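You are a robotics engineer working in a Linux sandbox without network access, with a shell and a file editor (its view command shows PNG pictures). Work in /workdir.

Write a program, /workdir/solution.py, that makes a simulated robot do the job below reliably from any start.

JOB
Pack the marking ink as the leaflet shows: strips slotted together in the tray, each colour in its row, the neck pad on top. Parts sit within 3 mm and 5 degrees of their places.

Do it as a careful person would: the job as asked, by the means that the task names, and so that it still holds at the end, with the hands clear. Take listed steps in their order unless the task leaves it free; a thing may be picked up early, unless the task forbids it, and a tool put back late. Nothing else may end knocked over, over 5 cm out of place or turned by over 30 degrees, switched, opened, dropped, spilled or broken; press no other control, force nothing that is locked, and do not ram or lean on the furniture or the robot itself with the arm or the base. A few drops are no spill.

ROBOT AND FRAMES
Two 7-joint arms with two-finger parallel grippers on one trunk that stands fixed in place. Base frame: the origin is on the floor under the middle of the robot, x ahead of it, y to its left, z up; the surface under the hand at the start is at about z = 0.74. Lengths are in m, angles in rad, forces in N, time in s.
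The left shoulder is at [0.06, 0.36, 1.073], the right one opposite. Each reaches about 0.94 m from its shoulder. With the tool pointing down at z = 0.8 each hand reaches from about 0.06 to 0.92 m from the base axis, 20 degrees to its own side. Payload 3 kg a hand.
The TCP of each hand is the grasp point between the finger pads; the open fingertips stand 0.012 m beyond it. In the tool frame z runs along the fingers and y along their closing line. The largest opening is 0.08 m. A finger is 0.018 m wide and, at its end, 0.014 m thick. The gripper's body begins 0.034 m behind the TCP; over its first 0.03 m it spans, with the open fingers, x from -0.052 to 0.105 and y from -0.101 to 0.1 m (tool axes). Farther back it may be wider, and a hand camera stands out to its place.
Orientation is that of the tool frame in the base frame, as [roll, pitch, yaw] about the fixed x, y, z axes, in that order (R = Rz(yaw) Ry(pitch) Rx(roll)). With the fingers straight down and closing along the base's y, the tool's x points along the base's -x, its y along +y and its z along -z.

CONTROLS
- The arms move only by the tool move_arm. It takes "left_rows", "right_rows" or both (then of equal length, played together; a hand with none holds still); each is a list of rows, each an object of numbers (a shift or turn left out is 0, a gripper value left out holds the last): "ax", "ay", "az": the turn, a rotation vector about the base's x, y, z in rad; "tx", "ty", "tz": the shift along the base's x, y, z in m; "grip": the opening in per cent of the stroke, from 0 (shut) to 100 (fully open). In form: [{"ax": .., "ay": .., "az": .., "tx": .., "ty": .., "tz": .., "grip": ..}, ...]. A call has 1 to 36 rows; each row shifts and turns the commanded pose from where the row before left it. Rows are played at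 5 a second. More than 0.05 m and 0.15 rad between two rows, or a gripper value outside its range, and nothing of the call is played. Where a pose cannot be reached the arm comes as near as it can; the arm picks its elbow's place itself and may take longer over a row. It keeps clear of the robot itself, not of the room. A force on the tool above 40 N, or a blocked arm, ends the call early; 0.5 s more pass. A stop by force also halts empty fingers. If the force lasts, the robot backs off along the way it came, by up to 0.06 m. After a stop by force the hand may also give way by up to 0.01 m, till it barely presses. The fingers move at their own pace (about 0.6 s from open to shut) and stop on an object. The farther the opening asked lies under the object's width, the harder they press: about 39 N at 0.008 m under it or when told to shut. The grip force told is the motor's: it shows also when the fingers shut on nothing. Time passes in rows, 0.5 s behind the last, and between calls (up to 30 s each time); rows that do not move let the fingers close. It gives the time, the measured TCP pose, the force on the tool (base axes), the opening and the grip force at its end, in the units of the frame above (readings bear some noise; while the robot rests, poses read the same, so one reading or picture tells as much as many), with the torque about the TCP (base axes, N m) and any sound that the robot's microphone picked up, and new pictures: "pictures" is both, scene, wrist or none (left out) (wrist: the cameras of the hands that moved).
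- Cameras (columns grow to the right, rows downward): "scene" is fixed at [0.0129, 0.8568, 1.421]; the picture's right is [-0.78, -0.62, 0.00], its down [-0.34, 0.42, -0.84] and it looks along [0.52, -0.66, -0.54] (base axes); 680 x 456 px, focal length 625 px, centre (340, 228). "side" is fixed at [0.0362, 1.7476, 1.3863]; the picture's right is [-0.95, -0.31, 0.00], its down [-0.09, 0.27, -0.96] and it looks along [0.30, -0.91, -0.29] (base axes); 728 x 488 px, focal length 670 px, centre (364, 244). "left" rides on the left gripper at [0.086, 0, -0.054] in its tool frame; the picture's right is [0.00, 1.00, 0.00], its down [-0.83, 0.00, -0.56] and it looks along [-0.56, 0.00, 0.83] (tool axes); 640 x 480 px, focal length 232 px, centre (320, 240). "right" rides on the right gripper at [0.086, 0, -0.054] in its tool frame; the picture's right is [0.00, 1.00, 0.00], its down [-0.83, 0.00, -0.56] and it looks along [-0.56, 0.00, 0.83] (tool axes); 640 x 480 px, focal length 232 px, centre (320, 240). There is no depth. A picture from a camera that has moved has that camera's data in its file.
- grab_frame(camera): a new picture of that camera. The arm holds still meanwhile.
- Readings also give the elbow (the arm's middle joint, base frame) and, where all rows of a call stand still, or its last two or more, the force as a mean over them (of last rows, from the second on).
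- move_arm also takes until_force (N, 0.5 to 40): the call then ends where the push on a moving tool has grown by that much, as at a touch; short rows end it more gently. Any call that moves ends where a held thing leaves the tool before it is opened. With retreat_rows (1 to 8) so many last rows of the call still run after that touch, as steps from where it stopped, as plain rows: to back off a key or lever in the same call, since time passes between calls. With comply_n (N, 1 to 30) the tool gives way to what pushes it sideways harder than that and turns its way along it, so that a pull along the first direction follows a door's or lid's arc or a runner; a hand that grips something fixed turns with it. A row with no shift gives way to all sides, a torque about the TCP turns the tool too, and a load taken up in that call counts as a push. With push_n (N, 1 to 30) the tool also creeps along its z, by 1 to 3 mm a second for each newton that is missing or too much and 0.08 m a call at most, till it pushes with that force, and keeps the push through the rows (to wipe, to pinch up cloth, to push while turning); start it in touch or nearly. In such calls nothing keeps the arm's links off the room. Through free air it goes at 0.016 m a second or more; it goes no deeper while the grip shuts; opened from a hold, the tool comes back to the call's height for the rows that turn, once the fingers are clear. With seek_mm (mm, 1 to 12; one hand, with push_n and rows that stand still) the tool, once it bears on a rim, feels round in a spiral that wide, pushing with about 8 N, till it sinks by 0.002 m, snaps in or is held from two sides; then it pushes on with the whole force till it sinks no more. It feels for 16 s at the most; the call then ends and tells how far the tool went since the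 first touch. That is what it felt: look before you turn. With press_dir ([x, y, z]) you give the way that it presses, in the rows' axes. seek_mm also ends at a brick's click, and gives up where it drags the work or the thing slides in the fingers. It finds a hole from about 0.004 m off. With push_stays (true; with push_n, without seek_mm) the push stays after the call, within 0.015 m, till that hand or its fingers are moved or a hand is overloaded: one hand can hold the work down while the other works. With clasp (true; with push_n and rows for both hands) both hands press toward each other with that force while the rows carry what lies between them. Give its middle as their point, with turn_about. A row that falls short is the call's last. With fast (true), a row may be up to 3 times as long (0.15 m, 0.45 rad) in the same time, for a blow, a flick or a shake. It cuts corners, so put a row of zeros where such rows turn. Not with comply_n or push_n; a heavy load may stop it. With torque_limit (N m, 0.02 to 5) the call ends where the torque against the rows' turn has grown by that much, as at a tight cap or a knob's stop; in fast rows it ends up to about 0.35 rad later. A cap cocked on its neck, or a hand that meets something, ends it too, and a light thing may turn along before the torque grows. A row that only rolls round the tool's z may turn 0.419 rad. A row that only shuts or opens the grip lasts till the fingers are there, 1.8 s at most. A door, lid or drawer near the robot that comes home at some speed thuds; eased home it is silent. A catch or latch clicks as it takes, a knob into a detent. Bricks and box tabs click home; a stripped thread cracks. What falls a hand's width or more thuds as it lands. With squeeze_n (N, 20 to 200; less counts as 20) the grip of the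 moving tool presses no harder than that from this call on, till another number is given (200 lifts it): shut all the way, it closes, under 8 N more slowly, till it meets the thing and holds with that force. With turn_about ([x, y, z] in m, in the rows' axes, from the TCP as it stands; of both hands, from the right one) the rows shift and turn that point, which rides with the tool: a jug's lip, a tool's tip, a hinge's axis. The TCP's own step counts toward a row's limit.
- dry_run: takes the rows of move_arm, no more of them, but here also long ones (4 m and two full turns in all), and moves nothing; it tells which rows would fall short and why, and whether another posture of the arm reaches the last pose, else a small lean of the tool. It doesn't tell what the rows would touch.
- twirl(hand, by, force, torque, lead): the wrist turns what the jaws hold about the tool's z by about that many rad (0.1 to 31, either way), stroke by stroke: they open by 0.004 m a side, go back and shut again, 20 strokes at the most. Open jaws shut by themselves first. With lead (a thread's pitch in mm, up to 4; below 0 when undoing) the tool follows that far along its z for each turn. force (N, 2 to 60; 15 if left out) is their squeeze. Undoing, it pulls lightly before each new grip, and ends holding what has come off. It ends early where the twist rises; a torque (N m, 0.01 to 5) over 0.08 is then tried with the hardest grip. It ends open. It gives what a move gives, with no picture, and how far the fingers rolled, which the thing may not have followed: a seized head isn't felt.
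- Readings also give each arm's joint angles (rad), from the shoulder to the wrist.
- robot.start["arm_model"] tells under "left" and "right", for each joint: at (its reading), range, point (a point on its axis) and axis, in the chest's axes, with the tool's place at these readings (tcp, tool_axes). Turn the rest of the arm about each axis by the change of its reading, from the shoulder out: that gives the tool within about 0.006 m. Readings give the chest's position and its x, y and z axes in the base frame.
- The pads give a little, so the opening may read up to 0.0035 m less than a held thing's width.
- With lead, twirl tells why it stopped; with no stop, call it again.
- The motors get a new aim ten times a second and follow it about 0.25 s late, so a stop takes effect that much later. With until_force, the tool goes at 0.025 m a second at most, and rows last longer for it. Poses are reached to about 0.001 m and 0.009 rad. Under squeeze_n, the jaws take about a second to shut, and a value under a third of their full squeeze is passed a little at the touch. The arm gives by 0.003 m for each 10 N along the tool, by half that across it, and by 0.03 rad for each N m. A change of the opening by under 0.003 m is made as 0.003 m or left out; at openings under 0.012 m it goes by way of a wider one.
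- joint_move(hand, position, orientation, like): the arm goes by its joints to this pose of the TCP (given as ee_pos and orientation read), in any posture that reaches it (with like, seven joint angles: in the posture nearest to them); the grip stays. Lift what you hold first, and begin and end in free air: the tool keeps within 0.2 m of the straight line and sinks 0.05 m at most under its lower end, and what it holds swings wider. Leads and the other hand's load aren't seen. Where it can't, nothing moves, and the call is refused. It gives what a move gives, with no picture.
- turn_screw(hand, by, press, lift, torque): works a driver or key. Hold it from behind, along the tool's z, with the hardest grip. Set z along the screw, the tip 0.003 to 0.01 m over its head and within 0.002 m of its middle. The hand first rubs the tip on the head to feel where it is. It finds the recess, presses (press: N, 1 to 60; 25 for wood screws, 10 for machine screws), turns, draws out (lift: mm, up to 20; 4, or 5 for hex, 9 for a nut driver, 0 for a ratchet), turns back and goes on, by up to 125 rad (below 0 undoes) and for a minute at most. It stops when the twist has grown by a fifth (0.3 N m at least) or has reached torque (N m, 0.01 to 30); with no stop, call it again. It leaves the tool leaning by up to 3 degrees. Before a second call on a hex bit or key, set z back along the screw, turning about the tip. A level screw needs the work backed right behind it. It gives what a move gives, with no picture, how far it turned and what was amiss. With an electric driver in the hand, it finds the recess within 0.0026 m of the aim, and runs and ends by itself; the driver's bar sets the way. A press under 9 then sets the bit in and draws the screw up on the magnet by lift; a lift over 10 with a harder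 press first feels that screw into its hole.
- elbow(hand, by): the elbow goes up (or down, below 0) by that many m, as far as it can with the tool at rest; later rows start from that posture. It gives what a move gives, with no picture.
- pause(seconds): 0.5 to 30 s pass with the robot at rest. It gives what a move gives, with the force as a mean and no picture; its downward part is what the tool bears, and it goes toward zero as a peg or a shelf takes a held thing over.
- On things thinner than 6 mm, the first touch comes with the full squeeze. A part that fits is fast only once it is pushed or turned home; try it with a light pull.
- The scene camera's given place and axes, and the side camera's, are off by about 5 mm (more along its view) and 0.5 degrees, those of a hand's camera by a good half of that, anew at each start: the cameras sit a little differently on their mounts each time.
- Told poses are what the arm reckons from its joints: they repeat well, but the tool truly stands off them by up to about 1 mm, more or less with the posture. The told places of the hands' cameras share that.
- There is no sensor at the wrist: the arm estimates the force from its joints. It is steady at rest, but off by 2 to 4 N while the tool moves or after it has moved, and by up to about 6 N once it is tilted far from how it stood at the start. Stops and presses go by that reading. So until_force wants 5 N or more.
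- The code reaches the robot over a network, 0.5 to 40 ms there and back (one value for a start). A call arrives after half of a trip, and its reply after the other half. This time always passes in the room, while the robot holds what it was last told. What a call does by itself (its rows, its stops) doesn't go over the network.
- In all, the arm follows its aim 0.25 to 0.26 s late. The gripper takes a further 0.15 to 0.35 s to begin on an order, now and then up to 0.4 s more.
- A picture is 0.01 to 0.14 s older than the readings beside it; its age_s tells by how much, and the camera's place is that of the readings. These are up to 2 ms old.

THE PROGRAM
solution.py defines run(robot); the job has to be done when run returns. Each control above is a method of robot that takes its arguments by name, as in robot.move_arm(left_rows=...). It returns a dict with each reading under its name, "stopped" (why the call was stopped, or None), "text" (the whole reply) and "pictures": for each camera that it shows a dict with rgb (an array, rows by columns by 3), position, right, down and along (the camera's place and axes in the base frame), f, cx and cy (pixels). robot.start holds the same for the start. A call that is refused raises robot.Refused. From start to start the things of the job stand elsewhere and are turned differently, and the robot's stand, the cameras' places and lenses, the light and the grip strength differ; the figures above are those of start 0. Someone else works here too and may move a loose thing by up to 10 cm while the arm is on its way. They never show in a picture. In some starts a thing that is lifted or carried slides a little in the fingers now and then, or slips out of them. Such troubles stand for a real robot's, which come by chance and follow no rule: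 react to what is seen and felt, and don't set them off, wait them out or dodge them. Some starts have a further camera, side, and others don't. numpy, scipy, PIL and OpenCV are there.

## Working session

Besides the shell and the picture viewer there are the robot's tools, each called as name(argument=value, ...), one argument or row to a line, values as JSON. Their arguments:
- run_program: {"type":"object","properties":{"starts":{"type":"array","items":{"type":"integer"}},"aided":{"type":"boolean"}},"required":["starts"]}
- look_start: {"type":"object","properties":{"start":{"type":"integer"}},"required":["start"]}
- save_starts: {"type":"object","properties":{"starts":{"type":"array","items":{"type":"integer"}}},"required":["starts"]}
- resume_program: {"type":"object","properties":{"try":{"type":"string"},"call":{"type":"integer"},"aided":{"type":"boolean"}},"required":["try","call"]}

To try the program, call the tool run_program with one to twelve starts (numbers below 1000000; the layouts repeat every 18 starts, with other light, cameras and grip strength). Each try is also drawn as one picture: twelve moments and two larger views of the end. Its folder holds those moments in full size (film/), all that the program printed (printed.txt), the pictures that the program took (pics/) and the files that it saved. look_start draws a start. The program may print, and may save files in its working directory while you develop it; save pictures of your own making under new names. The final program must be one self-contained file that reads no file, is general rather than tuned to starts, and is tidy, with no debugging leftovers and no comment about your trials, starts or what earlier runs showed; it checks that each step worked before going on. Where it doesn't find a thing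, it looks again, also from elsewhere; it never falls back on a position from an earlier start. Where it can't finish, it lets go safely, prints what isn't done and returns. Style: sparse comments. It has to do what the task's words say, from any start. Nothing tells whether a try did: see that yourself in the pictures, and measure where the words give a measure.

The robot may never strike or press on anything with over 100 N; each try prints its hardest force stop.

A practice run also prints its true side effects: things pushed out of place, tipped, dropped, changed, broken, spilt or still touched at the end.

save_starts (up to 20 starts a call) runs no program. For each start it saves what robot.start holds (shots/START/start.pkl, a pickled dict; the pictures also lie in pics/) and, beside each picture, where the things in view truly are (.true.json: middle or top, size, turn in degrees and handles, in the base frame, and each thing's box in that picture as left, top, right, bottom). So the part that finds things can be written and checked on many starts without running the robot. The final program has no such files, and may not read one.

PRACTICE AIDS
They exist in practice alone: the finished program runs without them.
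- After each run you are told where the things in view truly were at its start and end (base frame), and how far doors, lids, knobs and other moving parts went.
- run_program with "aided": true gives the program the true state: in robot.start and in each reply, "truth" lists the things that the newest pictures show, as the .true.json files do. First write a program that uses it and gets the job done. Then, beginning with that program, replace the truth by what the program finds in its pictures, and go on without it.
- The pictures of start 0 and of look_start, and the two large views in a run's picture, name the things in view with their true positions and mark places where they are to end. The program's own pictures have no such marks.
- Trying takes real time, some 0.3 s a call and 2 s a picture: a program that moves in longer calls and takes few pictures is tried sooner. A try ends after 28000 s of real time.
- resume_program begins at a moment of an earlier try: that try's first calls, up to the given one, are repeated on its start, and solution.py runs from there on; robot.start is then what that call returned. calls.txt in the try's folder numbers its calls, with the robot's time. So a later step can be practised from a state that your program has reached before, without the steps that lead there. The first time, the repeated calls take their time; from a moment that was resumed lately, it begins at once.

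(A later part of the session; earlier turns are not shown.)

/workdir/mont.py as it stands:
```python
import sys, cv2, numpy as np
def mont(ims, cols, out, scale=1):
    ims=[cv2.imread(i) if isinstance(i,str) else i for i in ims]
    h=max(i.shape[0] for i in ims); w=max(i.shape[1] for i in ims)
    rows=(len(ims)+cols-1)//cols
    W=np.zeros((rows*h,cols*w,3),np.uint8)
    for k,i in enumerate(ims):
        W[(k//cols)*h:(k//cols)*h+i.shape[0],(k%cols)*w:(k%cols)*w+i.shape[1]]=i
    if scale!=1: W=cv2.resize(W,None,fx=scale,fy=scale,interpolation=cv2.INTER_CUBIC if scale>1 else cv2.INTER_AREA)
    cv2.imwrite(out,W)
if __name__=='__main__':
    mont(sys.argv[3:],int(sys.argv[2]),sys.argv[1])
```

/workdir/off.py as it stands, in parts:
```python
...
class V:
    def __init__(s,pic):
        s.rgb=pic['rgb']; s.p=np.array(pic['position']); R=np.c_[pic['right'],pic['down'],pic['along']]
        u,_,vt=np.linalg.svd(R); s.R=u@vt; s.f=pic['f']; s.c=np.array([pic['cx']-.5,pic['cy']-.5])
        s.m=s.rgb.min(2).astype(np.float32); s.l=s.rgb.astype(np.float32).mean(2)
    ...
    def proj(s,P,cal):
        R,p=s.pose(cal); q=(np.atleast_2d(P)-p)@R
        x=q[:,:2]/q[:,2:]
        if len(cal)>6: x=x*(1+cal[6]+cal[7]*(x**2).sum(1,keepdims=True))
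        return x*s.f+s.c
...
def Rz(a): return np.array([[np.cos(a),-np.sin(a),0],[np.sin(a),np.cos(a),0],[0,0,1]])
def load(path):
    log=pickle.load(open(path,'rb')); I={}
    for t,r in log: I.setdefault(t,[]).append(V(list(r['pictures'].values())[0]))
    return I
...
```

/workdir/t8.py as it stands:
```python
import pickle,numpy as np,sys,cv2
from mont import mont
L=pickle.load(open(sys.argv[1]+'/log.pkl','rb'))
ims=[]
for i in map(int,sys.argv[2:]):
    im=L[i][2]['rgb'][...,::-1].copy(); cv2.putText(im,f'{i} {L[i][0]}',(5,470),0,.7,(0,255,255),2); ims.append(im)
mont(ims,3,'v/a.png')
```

View /workdir/v/a.png

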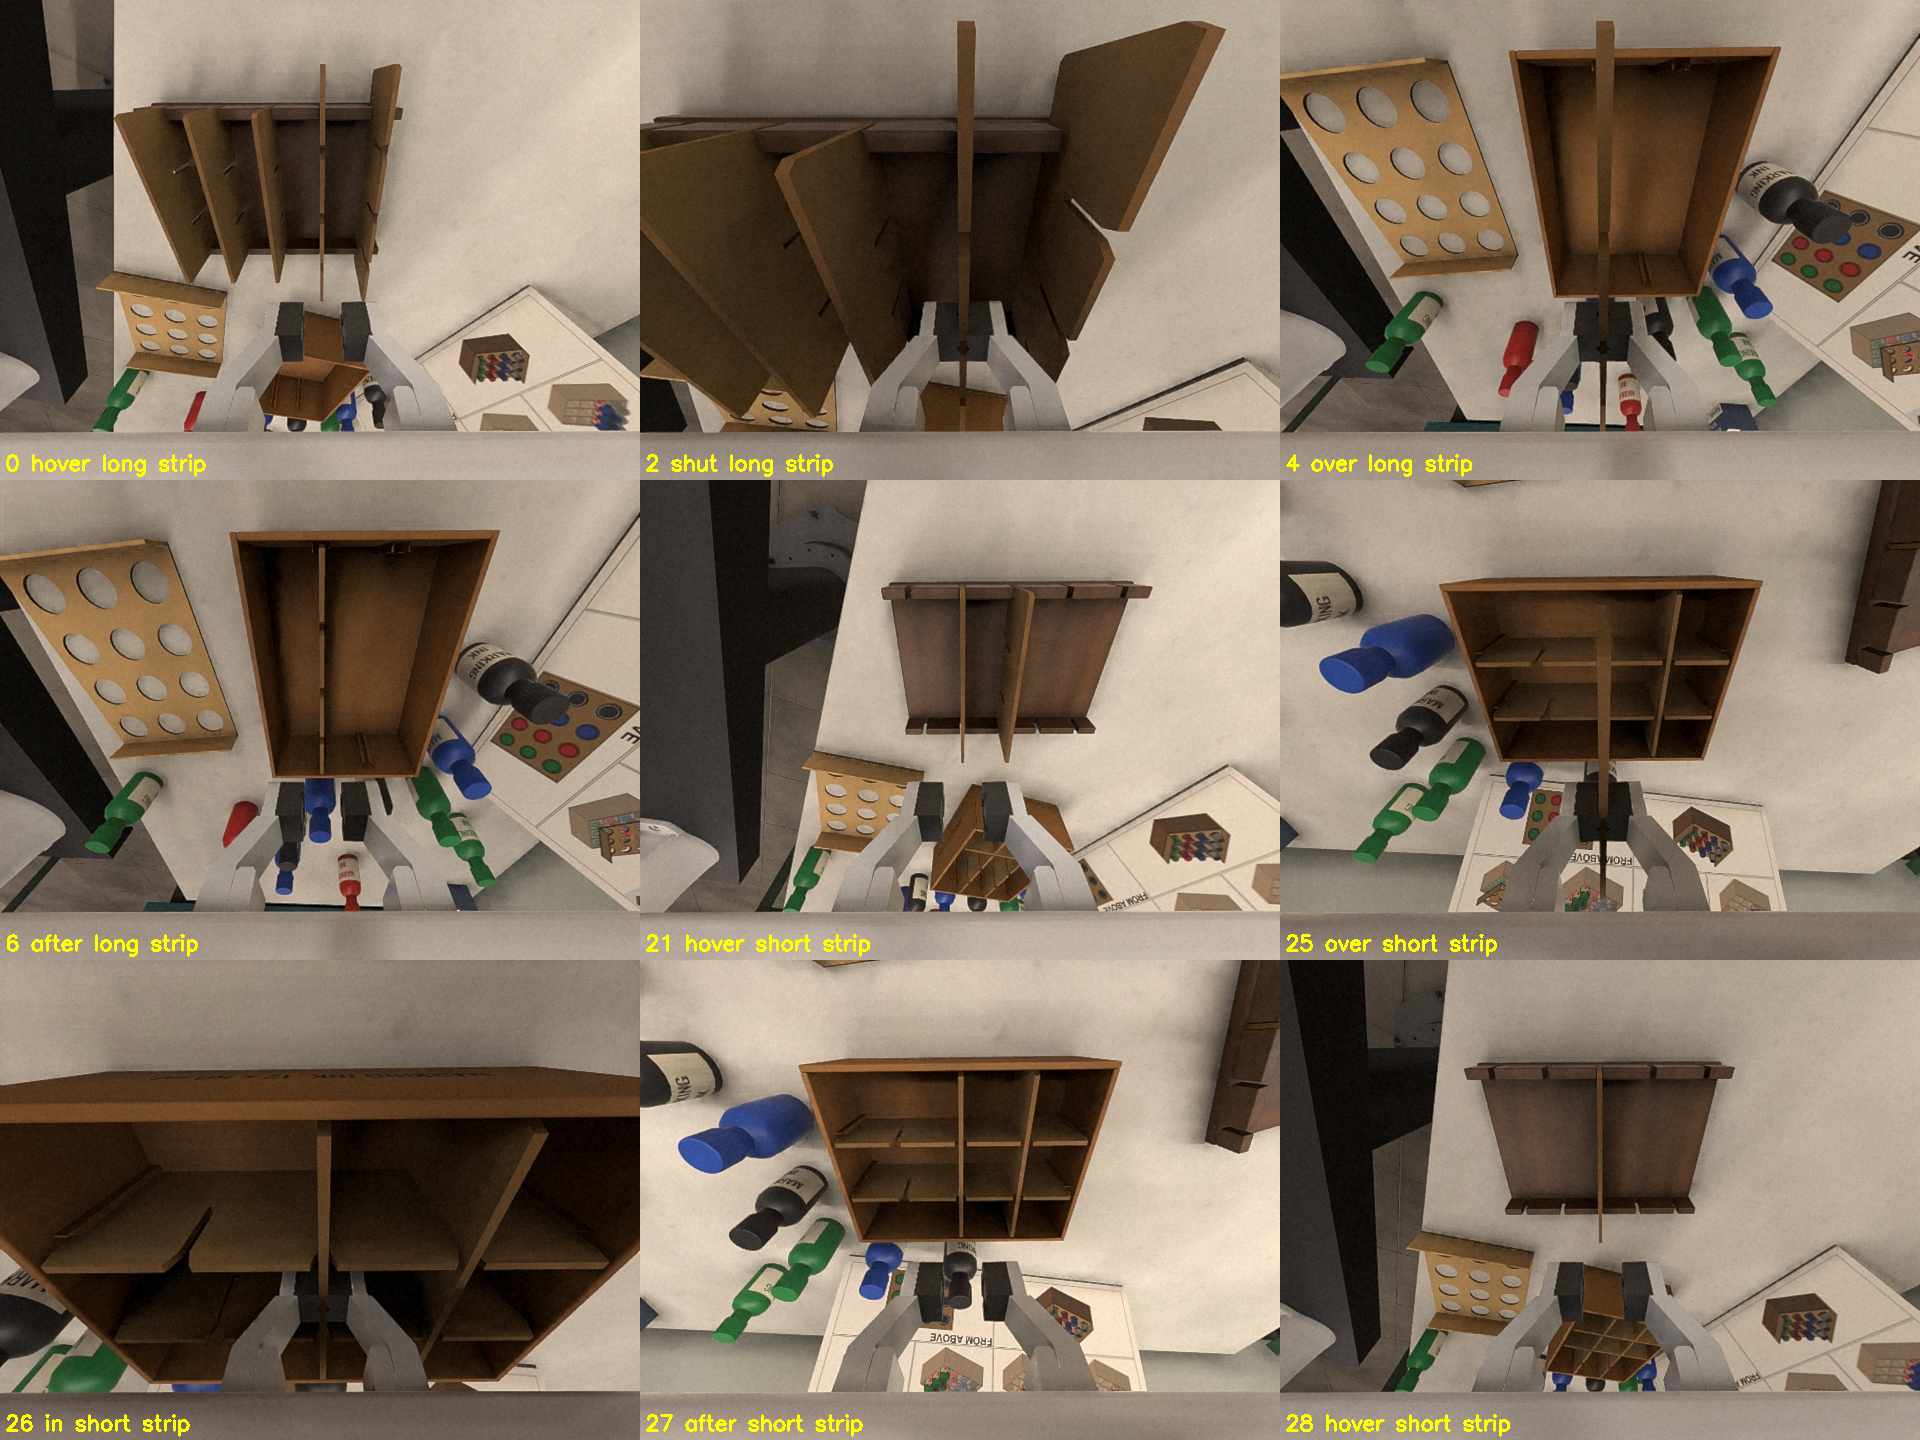

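```bash
cd /workdir; python t8.py runs/006_start4 42 43 45 46 48 93 100 101 102
```

```text
(no output)
```

View /workdir/v/a.png

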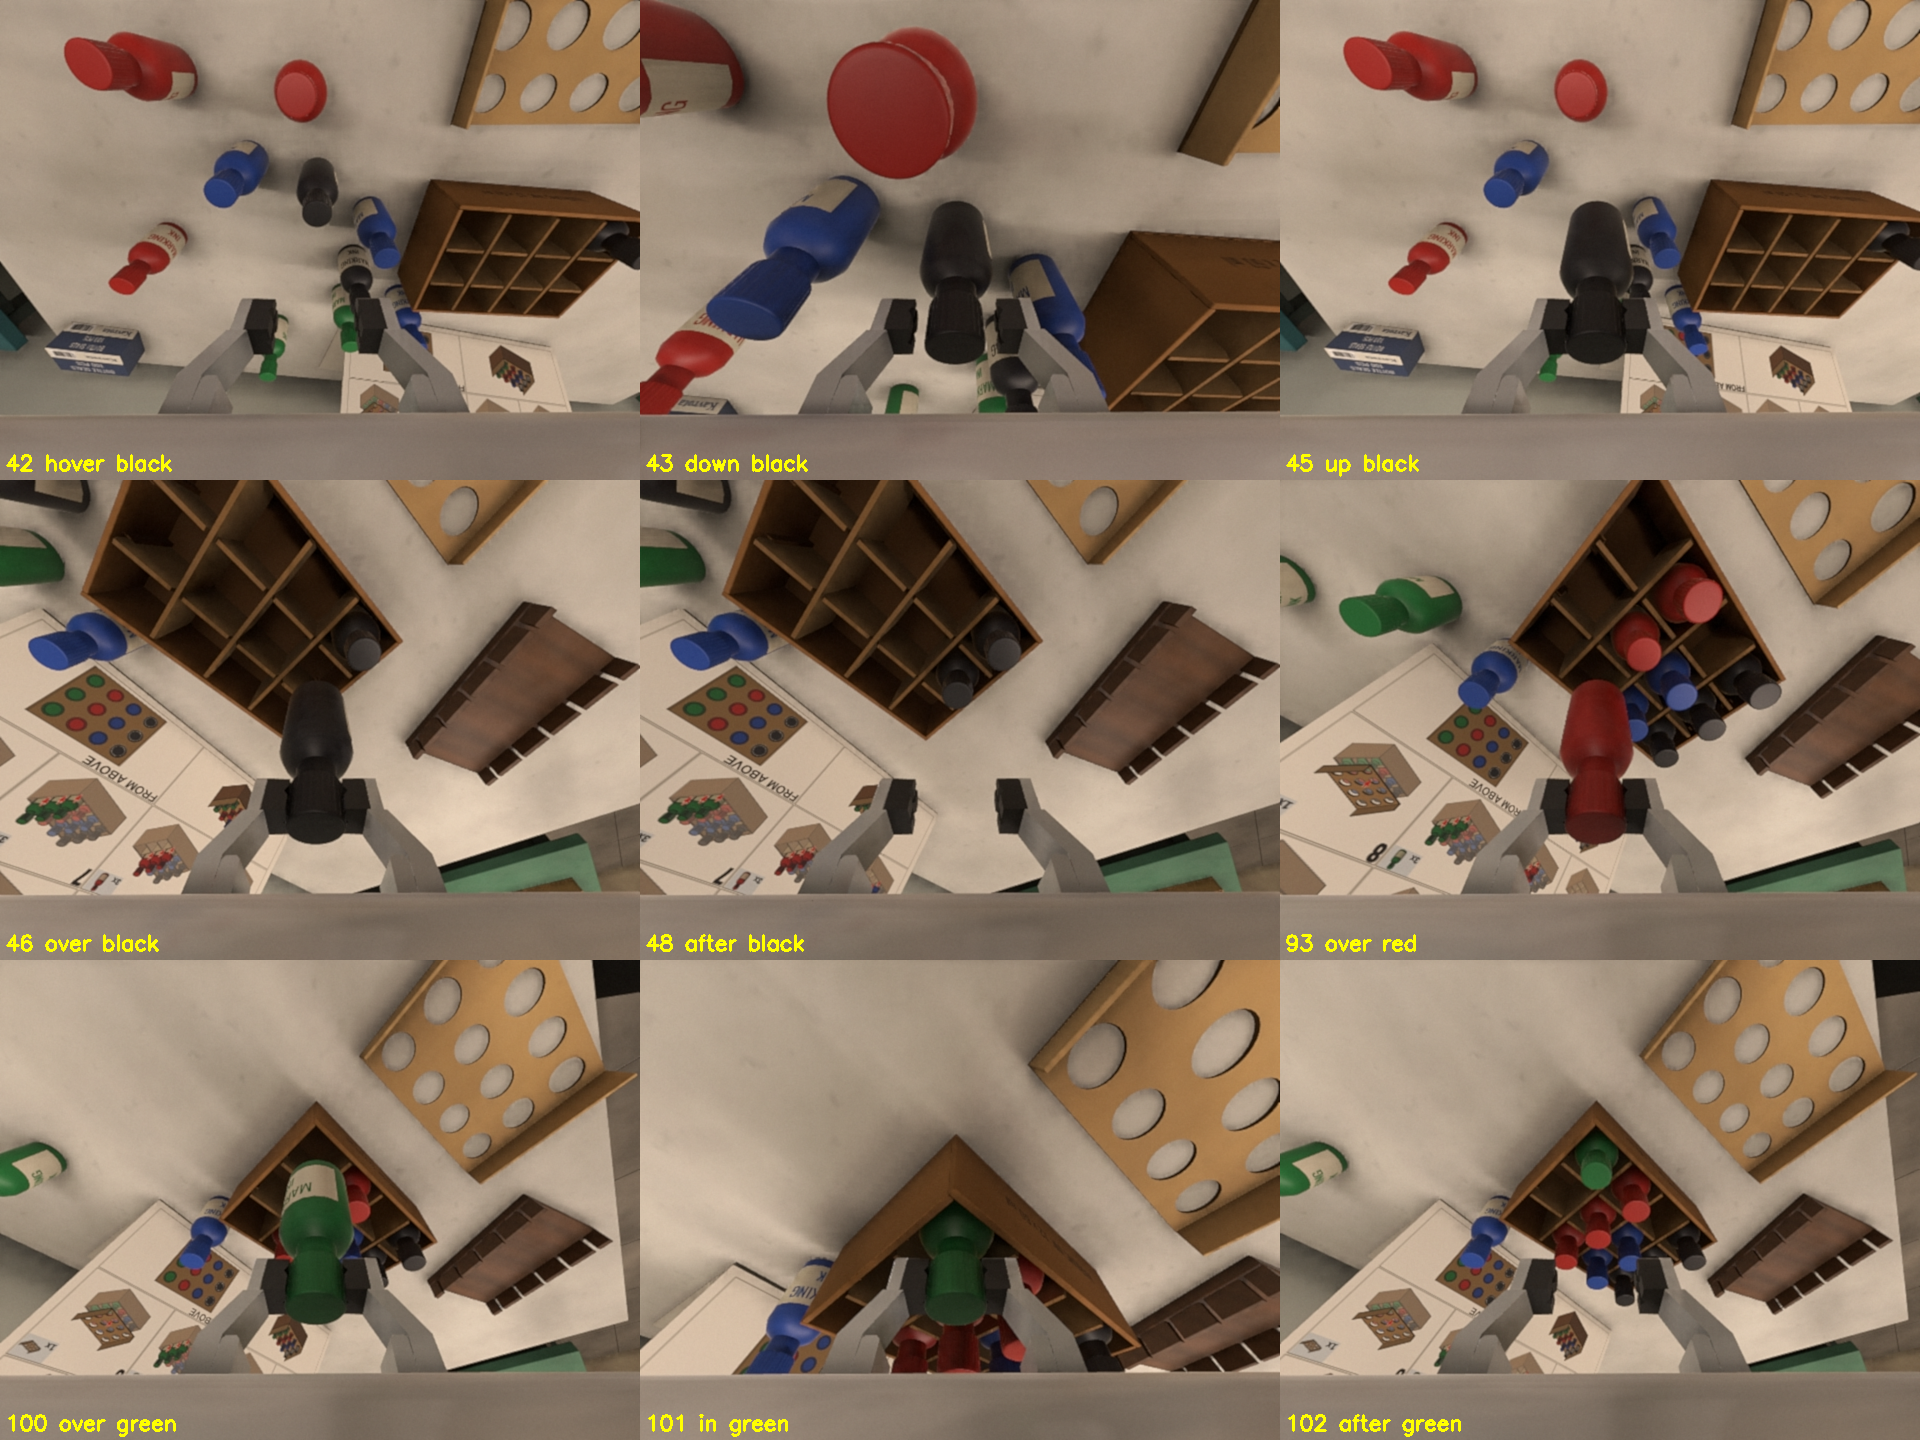

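```bash
cd /workdir; cat > t9.py <<'E'
import pickle,numpy as np,cv2,glob
from off import V,Rz
from mont import mont
cal=np.zeros(6)
def feats(rgb):
    im=cv2.GaussianBlur(rgb.astype(np.float32),(0,0),0.8)
    top=im[:300:4,::4].reshape(-1,3); m=top.min(1)
    lo,hi=np.percentile(m,[70,95]); white=np.median(top[(m>=lo)&(m<=hi)],0)
    L=np.log(im/white+0.03); return np.dstack([L[...,0]-L[...,1],L[...,1]-L[...,2],L.mean(2)]),white
S={}
rng=np.random.default_rng(0)
for s in range(18,30):
    log,tr=pickle.load(open(f'runs/005_start{s}/log.pkl','rb'))
    row={}
    for tag,a,pic,T,w in log:
        v=V(pic); F,white=feats(v.rgb); row.setdefault(a+'white',[]).append(white[None])
        for t in tr[0]:
            c=np.array(t['centre']); n=t['name'].split()[0]
            if 'strip' in t['name']: P=c+(rng.uniform(-.4,.4,(20,3))*t['size']+[0,0,0])@Rz(np.radians(t['yaw'])).T; P[:,2]=rng.uniform(.80,.815,20); n='strip'
            elif n=='bottle': P=c+(rng.uniform(-.45,.45,(100,3))*t['size'])@Rz(np.radians(t['yaw'])).T; n='tray'
            else: P=c+[0,0,.04]+rng.uniform(-.004,.004,(10,3))
            q=(P-v.p)@v.R
            uv=v.proj(P,cal); ok=(q[:,2]>.05)&(uv[:,0]>1)&(uv[:,0]<638)&(uv[:,1]>1)&(uv[:,1]<295)
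            uv=uv[ok].round().astype(int); row.setdefault(a+n,[]).append(F[uv[:,1],uv[:,0]]); S.setdefault(n,[]).append(F[uv[:,1],uv[:,0]])
    for a in ('left','right'):
        W=np.concatenate(row[a+'white'])
        print(s,a[0],W.min(0).round().astype(int),W.max(0).round().astype(int),*[f"{n[:3]}{np.median(np.concatenate(row[a+n]),0).round(2)}" for n in('tray','strip','black')])
im=np.full((700,1400,3),255,np.uint8)
col=dict(tray=(0,100,200),strip=(0,200,200),black=(0,0,0),red=(0,0,255),green=(0,180,0),blue=(255,0,0))
for n,x in S.items():
    x=np.concatenate(x); x=x[rng.permutation(len(x))[:4000]]
    for a,c,l in x:
        cv2.circle(im,(int(350+a*170),int(350-c*170)),0,col[n]); cv2.circle(im,(int(750+np.hypot(a,c)*300),int(50-l*200)),0,col[n])
for k in np.arange(-2,2.1,.5):
    cv2.line(im,(int(350+k*170),0),(int(350+k*170),700),(220,220,220)); cv2.line(im,(0,int(350+k*170)),(700,int(350+k*170)),(220,220,220))
for k in np.arange(0,3.1,.5):
    cv2.line(im,(int(750+k*300),0),(int(750+k*300),700),(220,220,220)); cv2.line(im,(750,int(50+k*200)),(1400,int(50+k*200)),(220,220,220))
cv2.imwrite('v/a.png',im)
E
python t9.py
```

```text
18 l [175 164 147] [209 196 177] tra[ 0.32  0.44 -1.03] str[ 0.23  0.33 -1.05] bla[-0.   -0.06 -1.29]
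18 r [151 151 140] [185 184 171] tra[ 0.33  0.44 -1.  ] str[ 0.21  0.34 -0.95] bla[-0.01 -0.06 -1.05]
19 l [186 180 165] [212 207 190] tra[ 0.32  0.42 -0.97] str[ 0.22  0.3  -0.97] bla[-0.02 -0.06 -1.25]
19 r [176 167 151] [204 194 177] tra[ 0.32  0.43 -0.97] str[ 0.24  0.34 -0.8 ] bla[-0.01 -0.05 -1.09]
20 l [175 156 135] [193 171 149] tra[ 0.34  0.47 -1.03] str[ 0.22  0.36 -0.88] bla[ 0.01 -0.04 -1.09]
20 r [178 162 144] [214 196 175] tra[ 0.33  0.44 -1.  ] str[ 0.21  0.33 -0.88] bla[ 0.   -0.06 -0.93]
21 l [150 142 129] [182 173 159] tra[ 0.33  0.44 -0.95] str[ 0.23  0.36 -0.97] bla[ 0.01 -0.01 -1.65]
21 r [150 143 130] [187 180 164] tra[ 0.33  0.45 -1.03] str[ 0.22  0.34 -0.86] bla[-0.01 -0.06 -1.04]
22 l [165 151 137] [218 200 182] tra[ 0.33  0.44 -0.99] str[ 0.24  0.37 -1.07] bla[ 0.02 -0.05 -1.32]
22 r [138 129 120] [177 166 154] tra[ 0.33  0.44 -0.96] str[ 0.23  0.35 -1.05] bla[ 0.   -0.05 -1.33]
23 l [138 133 116] [172 167 147] tra[ 0.33  0.48 -1.06] str[ 0.21  0.35 -1.04] bla[ 0.02 -0.05 -1.42]
23 r [146 138 113] [163 155 128] tra[ 0.34  0.51 -1.09] str[ 0.22  0.35 -0.81] bla[-0.   -0.04 -1.21]
24 l [188 176 157] [221 208 186] tra[ 0.33  0.45 -0.99] str[ 0.23  0.31 -0.8 ] bla[-0.01 -0.07 -1.19]
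24 r [160 148 132] [203 187 165] tra[ 0.34  0.46 -0.95] str[ 0.23  0.34 -0.96] bla[ 0.   -0.05 -1.14]
25 l [176 161 146] [202 185 169] tra[ 0.33  0.45 -1.08] str[ 0.23  0.33 -0.92] bla[ 0.01 -0.05 -1.38]
25 r [137 133 128] [167 161 155] tra[ 0.34  0.45 -1.02] str[ 0.23  0.32 -0.77] bla[-0.01 -0.07 -1.17]
26 l [142 132 111] [170 159 134] tra[ 0.34  0.5  -1.  ] str[ 0.25  0.4  -0.94] bla[ 0.01 -0.03 -1.34]
26 r [187 163 132] [225 196 159] tra[ 0.33  0.46 -0.96] str[ 0.25  0.4  -0.95] bla[ 0.01 -0.04 -1.02]
27 l [189 173 145] [223 203 171] tra[ 0.33  0.46 -0.98] str[ 0.22  0.33 -1.08] bla[ 0.   -0.06 -1.13]
27 r [145 136 113] [171 160 135] tra[ 0.35  0.51 -1.07] str[ 0.21  0.35 -0.86] bla[ 0.   -0.04 -1.18]
28 l [180 160 140] [235 218 198] tra[ 0.33  0.43 -1.01] str[ 0.23  0.36 -0.94] bla[-0.   -0.06 -1.29]
28 r [117 109  89] [196 183 166] tra[ 0.33  0.44 -0.96] str[ 0.25  0.33 -0.87] bla[ 0.   -0.04 -1.32]
29 l [146 145 131] [160 159 144] tra[ 0.33  0.46 -1.04] str[ 0.24  0.4  -1.2 ] bla[-0.01 -0.05 -1.33]
29 r [137 128 114] [161 150 133] tra[ 0.35  0.49 -1.12] str[ 0.33  0.63 -1.56] bla[ 0.01 -0.04 -1.37]
```

View /workdir/v/a.png

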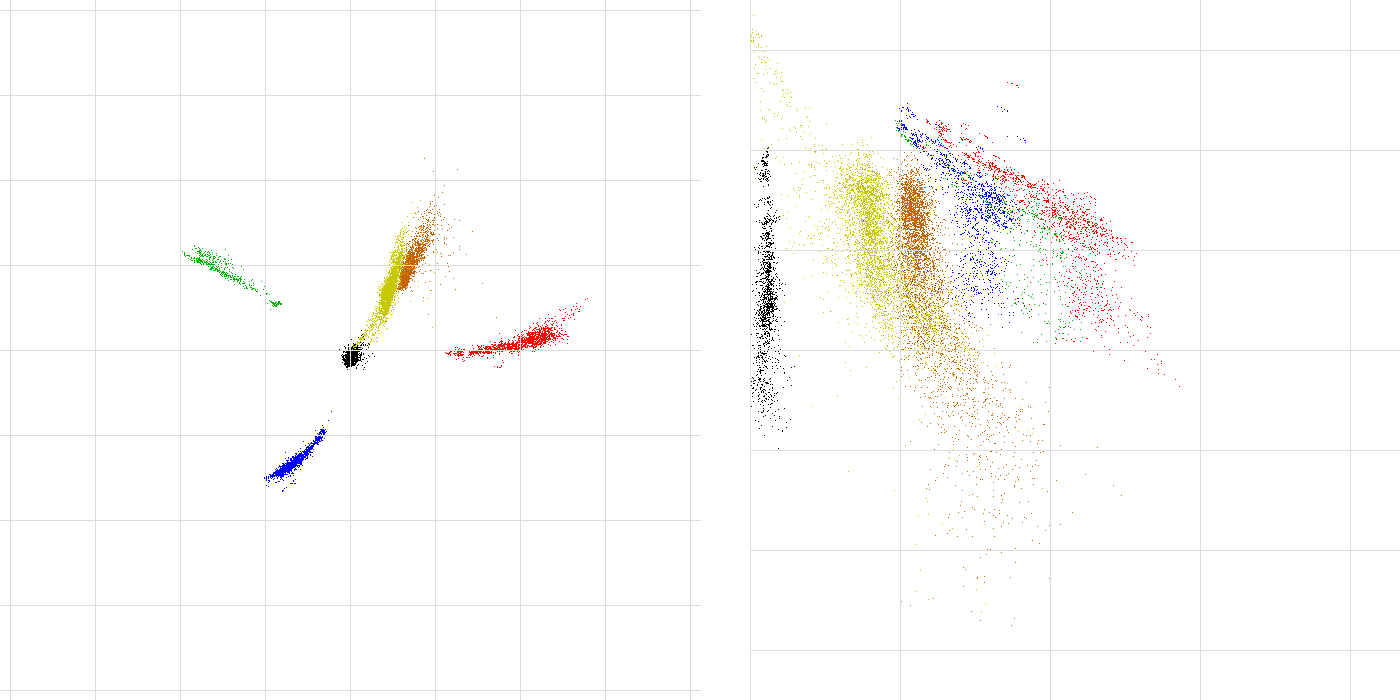

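```bash
cd /workdir; cp solution.py collect2.py; mkdir -p src; cat > src/a_geom.py <<'E'
"""Pack the marking ink: divider strips, bottles by colour, neck pad. Sees with the wrist cameras only."""
import itertools

import cv2
import numpy as np
from scipy.spatial.transform import Rotation

TABLE = 0.74
PITCH = 0.047
RIM = 0.07
STRIP_HEIGHT = 0.066
BOTTLE_HEIGHT = 0.096
INKS = ("black", "blue", "red", "green")
DOWN = np.diag([-1.0, 1.0, -1.0])


class Trouble(Exception):
    """A step did not work; it may be tried again."""


# ---------------------------------------------------------------- geometry

def wrap(angle):
    return (angle + np.pi) % (2 * np.pi) - np.pi


def ramp(x, zero, one):
    return np.clip((x - zero) / (one - zero), 0, 1)


def frame(position=(0, 0, 0), turn=(0, 0, 0)):
    T = np.eye(4)
    T[:3, :3] = Rotation.from_rotvec(turn).as_matrix()
    T[:3, 3] = position
    return T


def flat(x, y, z, yaw=0.0):
    return frame((x, y, z), (0, 0, yaw))


def tool(position, yaw=0.0, lean=0.0, roll=0.0):
    """Fingers down; at yaw 0 the camera faces away from the robot and lean tips the fingers forward."""
    T = frame(position)
    T[:3, :3] = Rotation.from_euler("ZYX", [yaw, -lean, roll]).as_matrix() @ DOWN
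    return T


def moved(T, dx=0.0, dy=0.0, dz=0.0):
    return frame((dx, dy, dz)) @ T


def apply(T, points):
    return np.asarray(points) @ T[:3, :3].T + T[:3, 3]


def inverse(T):
    return np.linalg.inv(T)


def twist(T):
    return np.r_[T[:3, 3], Rotation.from_matrix(T[:3, :3]).as_rotvec()]


def heading(T):
    return np.arctan2(T[1, 0], T[0, 0])


def apart(A, B):
    return np.linalg.norm(A[:3, 3] - B[:3, 3])


def grid(xs, ys, zs):
    return np.array(list(itertools.product(xs, ys, zs)), float)


def lathe(profile, count=24):
    a = np.linspace(0, 2 * np.pi, count, endpoint=False)
    return np.vstack([np.c_[r * np.cos(a), r * np.sin(a), np.full(count, z)] for r, z in profile])


def border(hx, hy, z, step):
    xs, ys = (np.linspace(-h, h, int(2 * h / step) + 2) for h in (hx, hy))
    return np.vstack([grid(xs, (-hy, hy), [z]), grid((-hx, hx), ys[1:-1], [z])])


E
cat > src/b_things.py <<'E'
# ---------------------------------------------------------------- the things

class Thing:
    """A rigid thing. parts: convex point sets that make its outline; marks: (tint, points, weight)
    that a coarse search scores; hull: points that the hands keep clear of."""
    parts = marks = hull = ()
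    yaws = np.radians(np.arange(0, 180, 3))

    def __init__(self, T=None):
        self.T = T

    @property
    def xy(self):
        return self.T[:2, 3]

    def judged(self, points):
        return np.ones(len(points), bool)


class Tray(Thing):
    name, tint = "tray", "card"
    parts = [grid((-.0965, .0965), (-.073, .073), (0, RIM))]
    marks = [("tray", border(.090, .067, RIM, .03), 1), ("tray", border(.090, .067, 0, .03), 1),
             ("tray", border(.106, .083, RIM, .03), -.7), ("tray", border(.106, .083, 0, .03), -.3)]
    hull = np.vstack([border(.0965, .073, z, .008) for z in (.03, .05, RIM)])


class Pad(Thing):
    name, tint = "neck pad", "card"
    holes = grid(PITCH * (np.arange(4) - 1.5), PITCH * (np.arange(3) - 1), [.003])
    parts = [grid((-.0965, .0965), (-.0725, .0725), (0, .003))] + [
        grid((s * .0935, s * .0965), (-.0725, .0725), (0, .03)) for s in (-1, 1)]
    marks = [("card", grid(PITCH * (np.arange(5) - 2) * .96, (-.067, -.0235, .0235, .067), [.003]), 1),
             ("card", grid(PITCH * (np.arange(3) - 1), PITCH * (np.arange(3) - 1), [.003]), .5),
             ("card", holes, -1.2), ("card", grid(np.linspace(-.08, .08, 5), (-.082, .082), [.003]), -.3)]
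    hull = np.vstack([border(.0965, .0725, .003, .01), grid((-.095, .095), np.linspace(-.072, .072, 19), [.03])])


class Strip(Thing):
    tint = "card"

    def __init__(self, long, T=None):
        self.T, self.long = T, long
        self.name = "long strip" if long else "short strip"
        self.half = half = .0915 if long else .068
        faces = (-.0015, .0015)
        self.parts = [np.vstack([grid((-half, half), faces, (.006, STRIP_HEIGHT - .006)),
                                 grid((.0035 - half, half - .0035), faces, (0, STRIP_HEIGHT))])]
        self.hull = grid(np.linspace(-half, half, 24), [0], (.03, STRIP_HEIGHT))


class Rack(Thing):
    name, tint = "strip rack", "brown"
    yaws = np.radians(np.arange(0, 360, 3))
    stand = [grid((-.0685, .0685), (-.1, .1), (0, .012))] + [
        grid((s * .0605, s * .0685), (-.1, .1), (0, .032)) for s in (-1, 1)]
    hull = border(.0685, .1, .032, .008)

    def __init__(self, T=None):
        self.T = T
        self.slots = [Strip(k > 2, flat(0, .04 * (k - 2), .012)) for k in range(5)]

    @property
    def parts(self):
        return self.stand + [apply(s.T, s.parts[0]) for s in self.slots]

    @property
    def marks(self):
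        tops = [apply(s.T, grid(np.linspace(.008 - s.half, s.half - .008, 5), [0], [.058])) for s in self.slots]
        return [("brown", border(.062, .094, .01, .03), 1), ("brown", border(.08, .112, .01, .03), -.7),
                ("rack", border(.064, .094, .03, .03), .5), ("tray", grid((-.04, 0, .04), (-.06, 0, .06), [.03]), -1),
                ("card", np.vstack(tops), .7)]


class Bottle(Thing):
    yaws = [0.0]
    parts = [lathe([(.019, 0), (.0198, .002), (.0198, .052), (.0185, .058), (.015, .0625), (.0095, .0655)]),
             lathe([(.0095, .065), (.0095, .078)]), lathe([(.012, .077), (.012, BOTTLE_HEIGHT)])]
    hull = lathe([(.02, .03), (.02, .055), (.012, .08), (.012, BOTTLE_HEIGHT)], 12)

    def __init__(self, ink, T=None):
        self.T, self.tint, self.name = T, ink, ink + " bottle"
        self.marks = [(ink, lathe([(.007, .095)], 6), 1), (ink, lathe([(.013, .055)], 6), 1),
                      (ink, lathe([(.024, .095)], 10), -.8), (ink, lathe([(.032, .055)], 10), -.7)]

    def judged(self, points):
        """The pale label hides the outline of the body."""
        return (points[:, 2] < .004) | (points[:, 2] > .048)


def on_sheet(us, vs):
    """Points of the leaflet, which leans back by 30 degrees; u to its reader's right, v up the slant."""
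    return np.array([(v * .5, -u, v * .866) for u in us for v in vs])


class Leaflet(Thing):
    """Known by its 'from above' panel, whose middle is at u = 0."""
    name, tint = "leaflet", "print"
    yaws = np.radians(np.arange(-60, 61, 4))
    rows = [on_sheet([u], (.0305, .0525, .0745)) for u in (-.033, -.011, .011, .033)]
    parts = [on_sheet((-.045, .045), (.019, .087))]
    marks = [("ink", np.vstack(rows), 1.5), ("card", on_sheet((-.022, 0, .022), (.0415, .0635)), .7),
             ("print", on_sheet((-.04, -.02, 0, .02, .04), (.024, .082)), .5),
             ("print", on_sheet((-.053, .053), (.0305, .0525, .0745)), -1),
             ("print", on_sheet((-.03, 0, .03), (.011, .095)), -1)]
    hull = on_sheet(np.linspace(-.315, .113, 30), np.linspace(0, .31, 26))


E
cat > src/c_see.py <<'E'
# ---------------------------------------------------------------- seeing

def finger_parts(opening):
    """The two fingers in the tool frame, with some margin."""
    parts = []
    for side in (-1, 1):
        for sections in (((.013, 0, .015), (-.013, 0, .017)), ((-.008, .004, .018), (-.036, .008, .04))):
            parts.append(np.vstack([grid((-.011, .011), side * (opening / 2 + np.array([inner, outer])), [z])
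                                    for z, inner, outer in sections]))
    return parts


class Mount:
    """How a hand's camera truly sits, relative to its told place."""

    def __init__(self):
        self.T = np.eye(4)
        self.swell = 0.0


class View:
    def __init__(self, picture, mount, tool_pose, opening):
        self.mount, self.tool, self.opening = mount, tool_pose, opening
        u, _, vt = np.linalg.svd(np.c_[picture["right"], picture["down"], picture["along"]])
        self.told = frame(picture["position"])
        self.told[:3, :3] = u @ vt
        self.f = picture["f"]
        self.centre = np.array([picture["cx"], picture["cy"]]) - .5
        rgb = cv2.GaussianBlur(np.asarray(picture["rgb"], np.float32), (0, 0), .7)
        self.size = rgb.shape[:2]
        upper = rgb[:self.size[0] * 5 // 8:4, ::4].reshape(-1, 3)
        pale = upper.min(1)
        low, high = np.percentile(pale, [80, 97])
        self.rgb = rgb / np.median(upper[(pale >= low) & (pale <= high)], 0)
        self.tints = {}
        hand = [apply(tool_pose, p) for p in finger_parts(opening)]
        blind = cv2.dilate(self.paint(hand), np.ones((13, 13), np.uint8))
        blind[int(self.project(apply(tool_pose, [(.031, 0, -.034)]))[0, 1]):] = 1
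        self.free = 1 - blind.astype(np.float32)

    @property
    def T(self):
        return self.told @ self.mount.T

    def project(self, points):
        q = apply(inverse(self.T), points)
        return self.centre + self.f * q[:, :2] / np.maximum(q[:, 2:], .01)

    def paint(self, parts):
        mask = np.zeros(self.size, np.uint8)
        for part in parts:
            cv2.fillConvexPoly(mask, cv2.convexHull((self.project(part) * 8).round().astype(np.int32)), 1, 8, 3)
        return mask

    def tint(self, name):
        """How much each pixel looks like the named material, 0 to 1."""
        if not self.tints:
            r, g, b = cv2.split(np.log(self.rgb + .03))
            warm, light = r - g, (r + g + b) / 3
            chroma, hue = np.hypot(warm, g - b), np.arctan2(g - b, warm)

            def hued(degrees, width, strength):
                off = np.degrees(abs(wrap(hue - np.float32(np.radians(degrees)))))
                return ramp(chroma, .6 * strength, strength) * ramp(off, 1.4 * width, width)

            t = dict(card=hued(57, 20, .28), red=hued(3, 18, .55), green=hued(150, 25, .45), blue=hued(-115, 25, .4),
                     black=ramp(chroma, .2, .12) * ramp(light, -.45, -.8),
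                     rack=hued(18, 24, .17) * ramp(chroma, .6, .45) * ramp(light, -.4, -.7),
                     bare=ramp(chroma, .2, .12) * ramp(light, -.65, -.4))
            t["tray"] = t["card"] * ramp(warm, .25, .3)
            t["brown"] = np.minimum(t["card"] + t["rack"], 1)
            t["ink"] = t["red"] + t["green"] + t["blue"]
            t["print"] = 1 - t["bare"]
            self.tints = {k: (v * 255).astype(np.uint8) for k, v in t.items()}
        return self.tints[name].astype(np.float32) / 255

    def read(self, name, points):
        """The tint at these points, and whether each is in sight."""
        uv = self.project(points)
        return sample(self.tint(name), uv), sample(self.free, uv) > .9

    def outline(self, thing, T):
        """Points along the thing's outline in this view: in its own frame, in pixels, and outward normals."""
        world = [apply(T, part) for part in thing.parts]
        found = []
        for part, points in zip(thing.parts, world):
            uv = self.project(points)
            ring = cv2.convexHull(uv.astype(np.float32), returnPoints=False)[:, 0]
            ring = np.r_[ring, ring[0]]
            along = np.diff(uv[ring], axis=0)
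            length = np.maximum(np.linalg.norm(along, axis=1), 1e-6)
            ends = np.r_[0, np.cumsum(length)]
            at = np.arange(1, ends[-1], max(2.5, ends[-1] / 500))
            k = np.searchsorted(ends, at) - 1
            share = ((at - ends[k]) / length[k])[:, None]
            normal = along[k][:, ::-1] / length[k, None] * (1, -1)
            found.append(np.c_[part[ring[k]] * (1 - share) + part[ring[k + 1]] * share, normal])
        own, normal = np.split(np.vstack(found), [3], axis=1)
        points = apply(T, own)
        uv = self.project(points)
        keep = (sample(self.paint(world).astype(np.float32), uv + 2.2 * normal) < .2) & thing.judged(own)
        keep &= (sample(self.free, uv + 3 * normal) > .9) & (sample(self.free, uv - 3 * normal) > .9)
        keep &= apply(inverse(self.T), points)[:, 2] > .02
        return own[keep], uv[keep], normal[keep]

    def edges(self, name, uv, normal, reach):
        """For each outline point: how far out the edge of that tint lies (nan if none), and whether bare
        table shows where the thing should be."""
        steps = np.arange(-reach - 2, reach + 2.01, .5)
        spots = uv[:, None] + normal[:, None] * steps[:, None]
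        colour, tint = sample(self.rgb, spots), sample(self.tint(name), spots)
        slope = np.linalg.norm(colour[:, 2:] - colour[:, :-2], axis=2)
        before, here, after = slope[:, 2:-4], slope[:, 3:-3], slope[:, 4:-2]
        change = np.maximum(tint[:, :-8], tint[:, 1:-7]) - np.minimum(tint[:, 8:], tint[:, 7:-1])
        peak = (here >= before) & (here >= after) & (change > .45) & (here > .02)
        score = peak * change * np.sqrt(here) * (1 - .4 * abs(steps[4:-4]) / reach)
        k, i = score.argmax(1), np.arange(len(uv))
        a, b, c = before[i, k], here[i, k], after[i, k]
        offset = steps[4:-4][k] + .25 * (c - a) / np.maximum(2 * b - a - c, 1e-6)
        bare = sample(self.tint("bare"), uv - 2 * normal) > .6
        return np.where(score[i, k] > 0, offset, np.nan), bare


def sample(image, uv):
    spots = np.asarray(uv, np.float32).reshape(len(uv), -1, 2) if len(uv) else np.zeros((1, 1, 2), np.float32)
    values = cv2.remap(image, spots, None, cv2.INTER_LINEAR, borderValue=0)[:len(uv)]
    return values.reshape(uv.shape[:-1] + image.shape[2:])


ON_TABLE = (.05, .05, 0, 0, 0, .5)


class Match:
    """The result of fitting an outline: pose, points that agree, their share, and the share that contradict."""

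    def __init__(self, T, hits, share, clash, spread):
        self.T, self.hits, self.share, self.clash, self.spread = T, hits, share, clash, spread

    def good(self, share=.4, hits=40):
        return self.share >= share and self.hits >= hits and self.clash < .15


def fit(thing, views, T, slack=ON_TABLE, reaches=(10, 6, 3, 2, 2), mount=None):
    """Move T till the thing's outline lies on the edges in the views. slack: how far T may be off in
    its own axes. With mount, that camera's seat and the swelling of its edges are fitted too."""
    start = T
    prior = np.r_[slack, (.004,) * 3 + (.006,) * 3 + (.3,) if mount else (0,) * 7]
    free = prior > 0
    for reach in reaches:
        rows, errors, total, bare = [], [], 0, 0
        for view in views:
            own, uv, normal = view.outline(thing, T)
            offset, empty = view.edges(thing.tint, uv, normal, reach)
            ok = np.isfinite(offset)
            total += len(own)
            bare += np.sum(empty & ~(abs(offset) < 1.2))
            own, normal = own[ok], normal[ok]
            seen = inverse(view.T) @ T
            q = apply(seen, own)
            g = view.f / q[:, 2:] * np.c_[normal, -(normal * q[:, :2]).sum(1) / q[:, 2]]
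            h = g @ seen[:3, :3]
            camera = np.c_[-g, -np.cross(q, g), np.ones(len(q))] * (view.mount is mount)
            rows.append(np.c_[h, np.cross(own, h), camera])
            errors.append(offset[ok] - view.mount.swell)
        J, e = np.vstack(rows)[:, free], np.concatenate(errors)
        sofar = np.r_[twist(inverse(start) @ T), (*twist(mount.T), mount.swell) if mount else (0,) * 7][free]
        stiff, x = 1 / prior[free] ** 2, np.zeros(free.sum())
        for scale in (reach, reach / 2, reach / 4, reach / 5):
            w = 1 / (1 + ((e - J @ x) / scale) ** 2) ** 2
            H = J.T @ (J * w[:, None]) + np.diag(stiff)
            x = np.linalg.solve(H, J.T @ (w * e) - stiff * sofar)
        step = np.zeros(13)
        step[free] = x
        T = T @ frame(step[:3], step[3:6])
        if mount:
            mount.T = mount.T @ frame(step[6:9], step[9:12])
            mount.swell += step[12]
    hits = int(np.sum(abs(e - J @ x) < .9))
    spread = np.zeros(13)
    spread[free] = np.sqrt(np.diag(np.linalg.inv(H)))
    return Match(T, hits, hits / max(total, 1), bare / max(hits + bare, 1), spread[:6])


def search(thing, views, area=((.15, 1.1), (-.7, .8)), count=4, z=TABLE, cell=.004):
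    """Likely poses of the thing on the table, best first, from tints seen at its marks."""
    edge = int(.16 / cell)
    corner = np.array(area)[:, 0] - edge * cell
    shape = (np.diff(area)[:, 0] / cell).astype(int) + 1
    maps = {}

    def layer(name, height):
        if (name, height) not in maps:
            total, weight = 0, .3
            for view in views:
                plane = inverse(view.T)[:3] @ [[0, cell, corner[0]], [cell, 0, corner[1]], [0, 0, z + height], [0, 0, 1]]
                lens = np.array([[view.f, 0, view.centre[0]], [0, view.f, view.centre[1]], [0, 0, 1]])
                both = np.dstack([view.tint(name) * view.free, view.free])
                both = cv2.warpPerspective(both, lens @ plane, tuple(int(n) for n in shape[::-1] + 2 * edge),
                                           flags=cv2.INTER_LINEAR | cv2.WARP_INVERSE_MAP)
                rows, columns = np.indices(both.shape[:2])
                ahead = plane[2] @ (0, 0, 1) + plane[2, 0] * columns + plane[2, 1] * rows > .03
                total, weight = total + both[..., 0] * ahead, weight + both[..., 1] * ahead
            maps[name, height] = cv2.GaussianBlur((total / weight).astype(np.float32), (0, 0), .6)
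        return maps[name, height]

    best, turned = np.full(shape, -9, np.float32), np.zeros(shape)
    for yaw in thing.yaws:
        score = np.zeros(shape, np.float32)
        for name, points, weight in thing.marks:
            for x, y, height in apply(flat(0, 0, 0, yaw), points):
                i, j = edge + round(x / cell), edge + round(y / cell)
                score += layer(name, round(height * 200) / 200)[i:i + shape[0], j:j + shape[1]] * (weight / len(points))
        turned[score > best] = yaw
        best = np.maximum(best, score)
    poses = []
    while len(poses) < count and best.max() > .3:
        i, j = np.unravel_index(best.argmax(), shape)
        poses.append(flat(*(corner + cell * (edge + np.array([i, j]))), z, turned[i, j]))
        cv2.circle(best, (int(j), int(i)), int(.025 / cell), 0, -1)
    return poses


E
cat > build.py <<'E'
import glob,sys
src=''.join(open(f).read() for f in sorted(glob.glob('src/[a-y]_*.py')))
open('core.py','w').write(src)
if len(sys.argv)>1:
    if sys.argv[1]=='debug': src+=open('src/z_debug.py').read()
    open('solution.py','w').write(src.rstrip()+'\n')
E
cat > t10.py <<'E'
import pickle,sys,time,cv2,numpy as np
from core import *
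from mont import mont
def draw(v,things):
    im=np.clip(v.rgb[...,::-1]*200,0,255).astype(np.uint8).copy(); im[v.free<.5]//=2
    for t in things:
        own,uv,n=v.outline(t,t.T); o,b=v.edges(t.tint,uv,n,2)
        for p,oo,bb in zip(uv,o,b): cv2.circle(im,tuple(p.round().astype(int)),0,(0,255,0) if abs(oo)<1 else (0,0,255) if bb else (0,255,255),2 if 0 else 1)
    return im
if __name__=='__main__':
  for s in map(int,sys.argv[1:]):
    log,tr=pickle.load(open(f'runs/005_start{s}/log.pkl','rb')); M={'left':Mount(),'right':Mount()}
    V=[(tag,a,View(pic,M[a],T,w)) for tag,a,pic,T,w in log]
    sv=[v for tag,a,v in V if tag=='survey']; out=[]; things=[]
    t0=time.time()
    for th in (Tray(),Rack(),Pad(),Leaflet()):
        ms=[fit(th,sv,T) for T in search(th,sv,count=3)]
        out.append(th.name+' '+' '.join(f'[{m.T[0,3]:.3f},{m.T[1,3]:.3f},{np.degrees(heading(m.T)):.0f} h{m.hits} s{m.share:.2f} c{m.clash:.2f}]' for m in ms))
        if ms: th.T=ms[0].T; things.append(th)
    for ink in INKS:
        th=Bottle(ink); ms=[fit(th,sv,T,(.05,.05,0,0,0,0),(5,3,2)) for T in search(th,sv,count=5)]
        out.append(ink+' '+' '.join(f'[{m.T[0,3]:.3f},{m.T[1,3]:.3f} h{m.hits} s{m.share:.2f} c{m.clash:.2f}]' for m in ms))
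        things+=[Bottle(ink,m.T) for m in ms[:3]]
    print(s,round(time.time()-t0,1),'s'); print('\n'.join(out))
    mont([draw(v,things) for v in sv],2,'v/a.png',1.5)
E
python build.py; python t10.py 18
```

```text
18 2.8 s
tray [0.620,0.149,7 h329 s0.49 c0.14] [0.625,0.150,7 h328 s0.49 c0.11] [0.650,0.131,97 h118 s0.19 c0.65]
strip rack [0.546,0.478,-93 h381 s0.59 c0.09] [0.407,0.263,-166 h258 s0.36 c0.57] [0.546,0.478,-93 h366 s0.57 c0.11]
neck pad [0.404,0.259,104 h537 s0.78 c0.04] [0.394,0.299,104 h198 s0.31 c0.50] [0.414,0.220,104 h141 s0.19 c0.75]
leaflet [0.796,0.111,2 h82 s0.59 c0.23] [0.809,-0.071,-61 h21 s0.17 c0.75] [0.418,-0.220,-22 h36 s0.16 c0.75]
black [0.640,-0.144 h83 s0.65 c0.10] [0.538,-0.023 h123 s0.60 c0.10] [0.358,-0.191 h28 s0.39 c0.39] [0.633,-0.474 h13 s0.24 c0.54] [0.326,-0.504 h6 s0.11 c0.71]
blue [0.557,-0.264 h71 s0.52 c0.14] [0.756,-0.308 h72 s0.54 c0.18] [0.430,-0.038 h86 s0.49 c0.10] [0.424,-0.059 h11 s0.07 c0.87] [0.742,-0.288 h8 s0.06 c0.89]
red [0.559,-0.108 h76 s0.55 c0.10] [0.821,-0.097 h46 s0.61 c0.04] [0.346,-0.054 h48 s0.53 c0.04] [0.348,-0.068 h7 s0.08 c0.80] [0.763,-0.037 h10 s0.11 c0.87]
green [0.690,-0.244 h53 s0.38 c0.29] [0.451,-0.214 h84 s0.55 c0.11] [0.413,-0.126 h90 s0.59 c0.10] [0.408,-0.149 h10 s0.07 c0.87] [0.422,-0.108 h21 s0.13 c0.71]
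```

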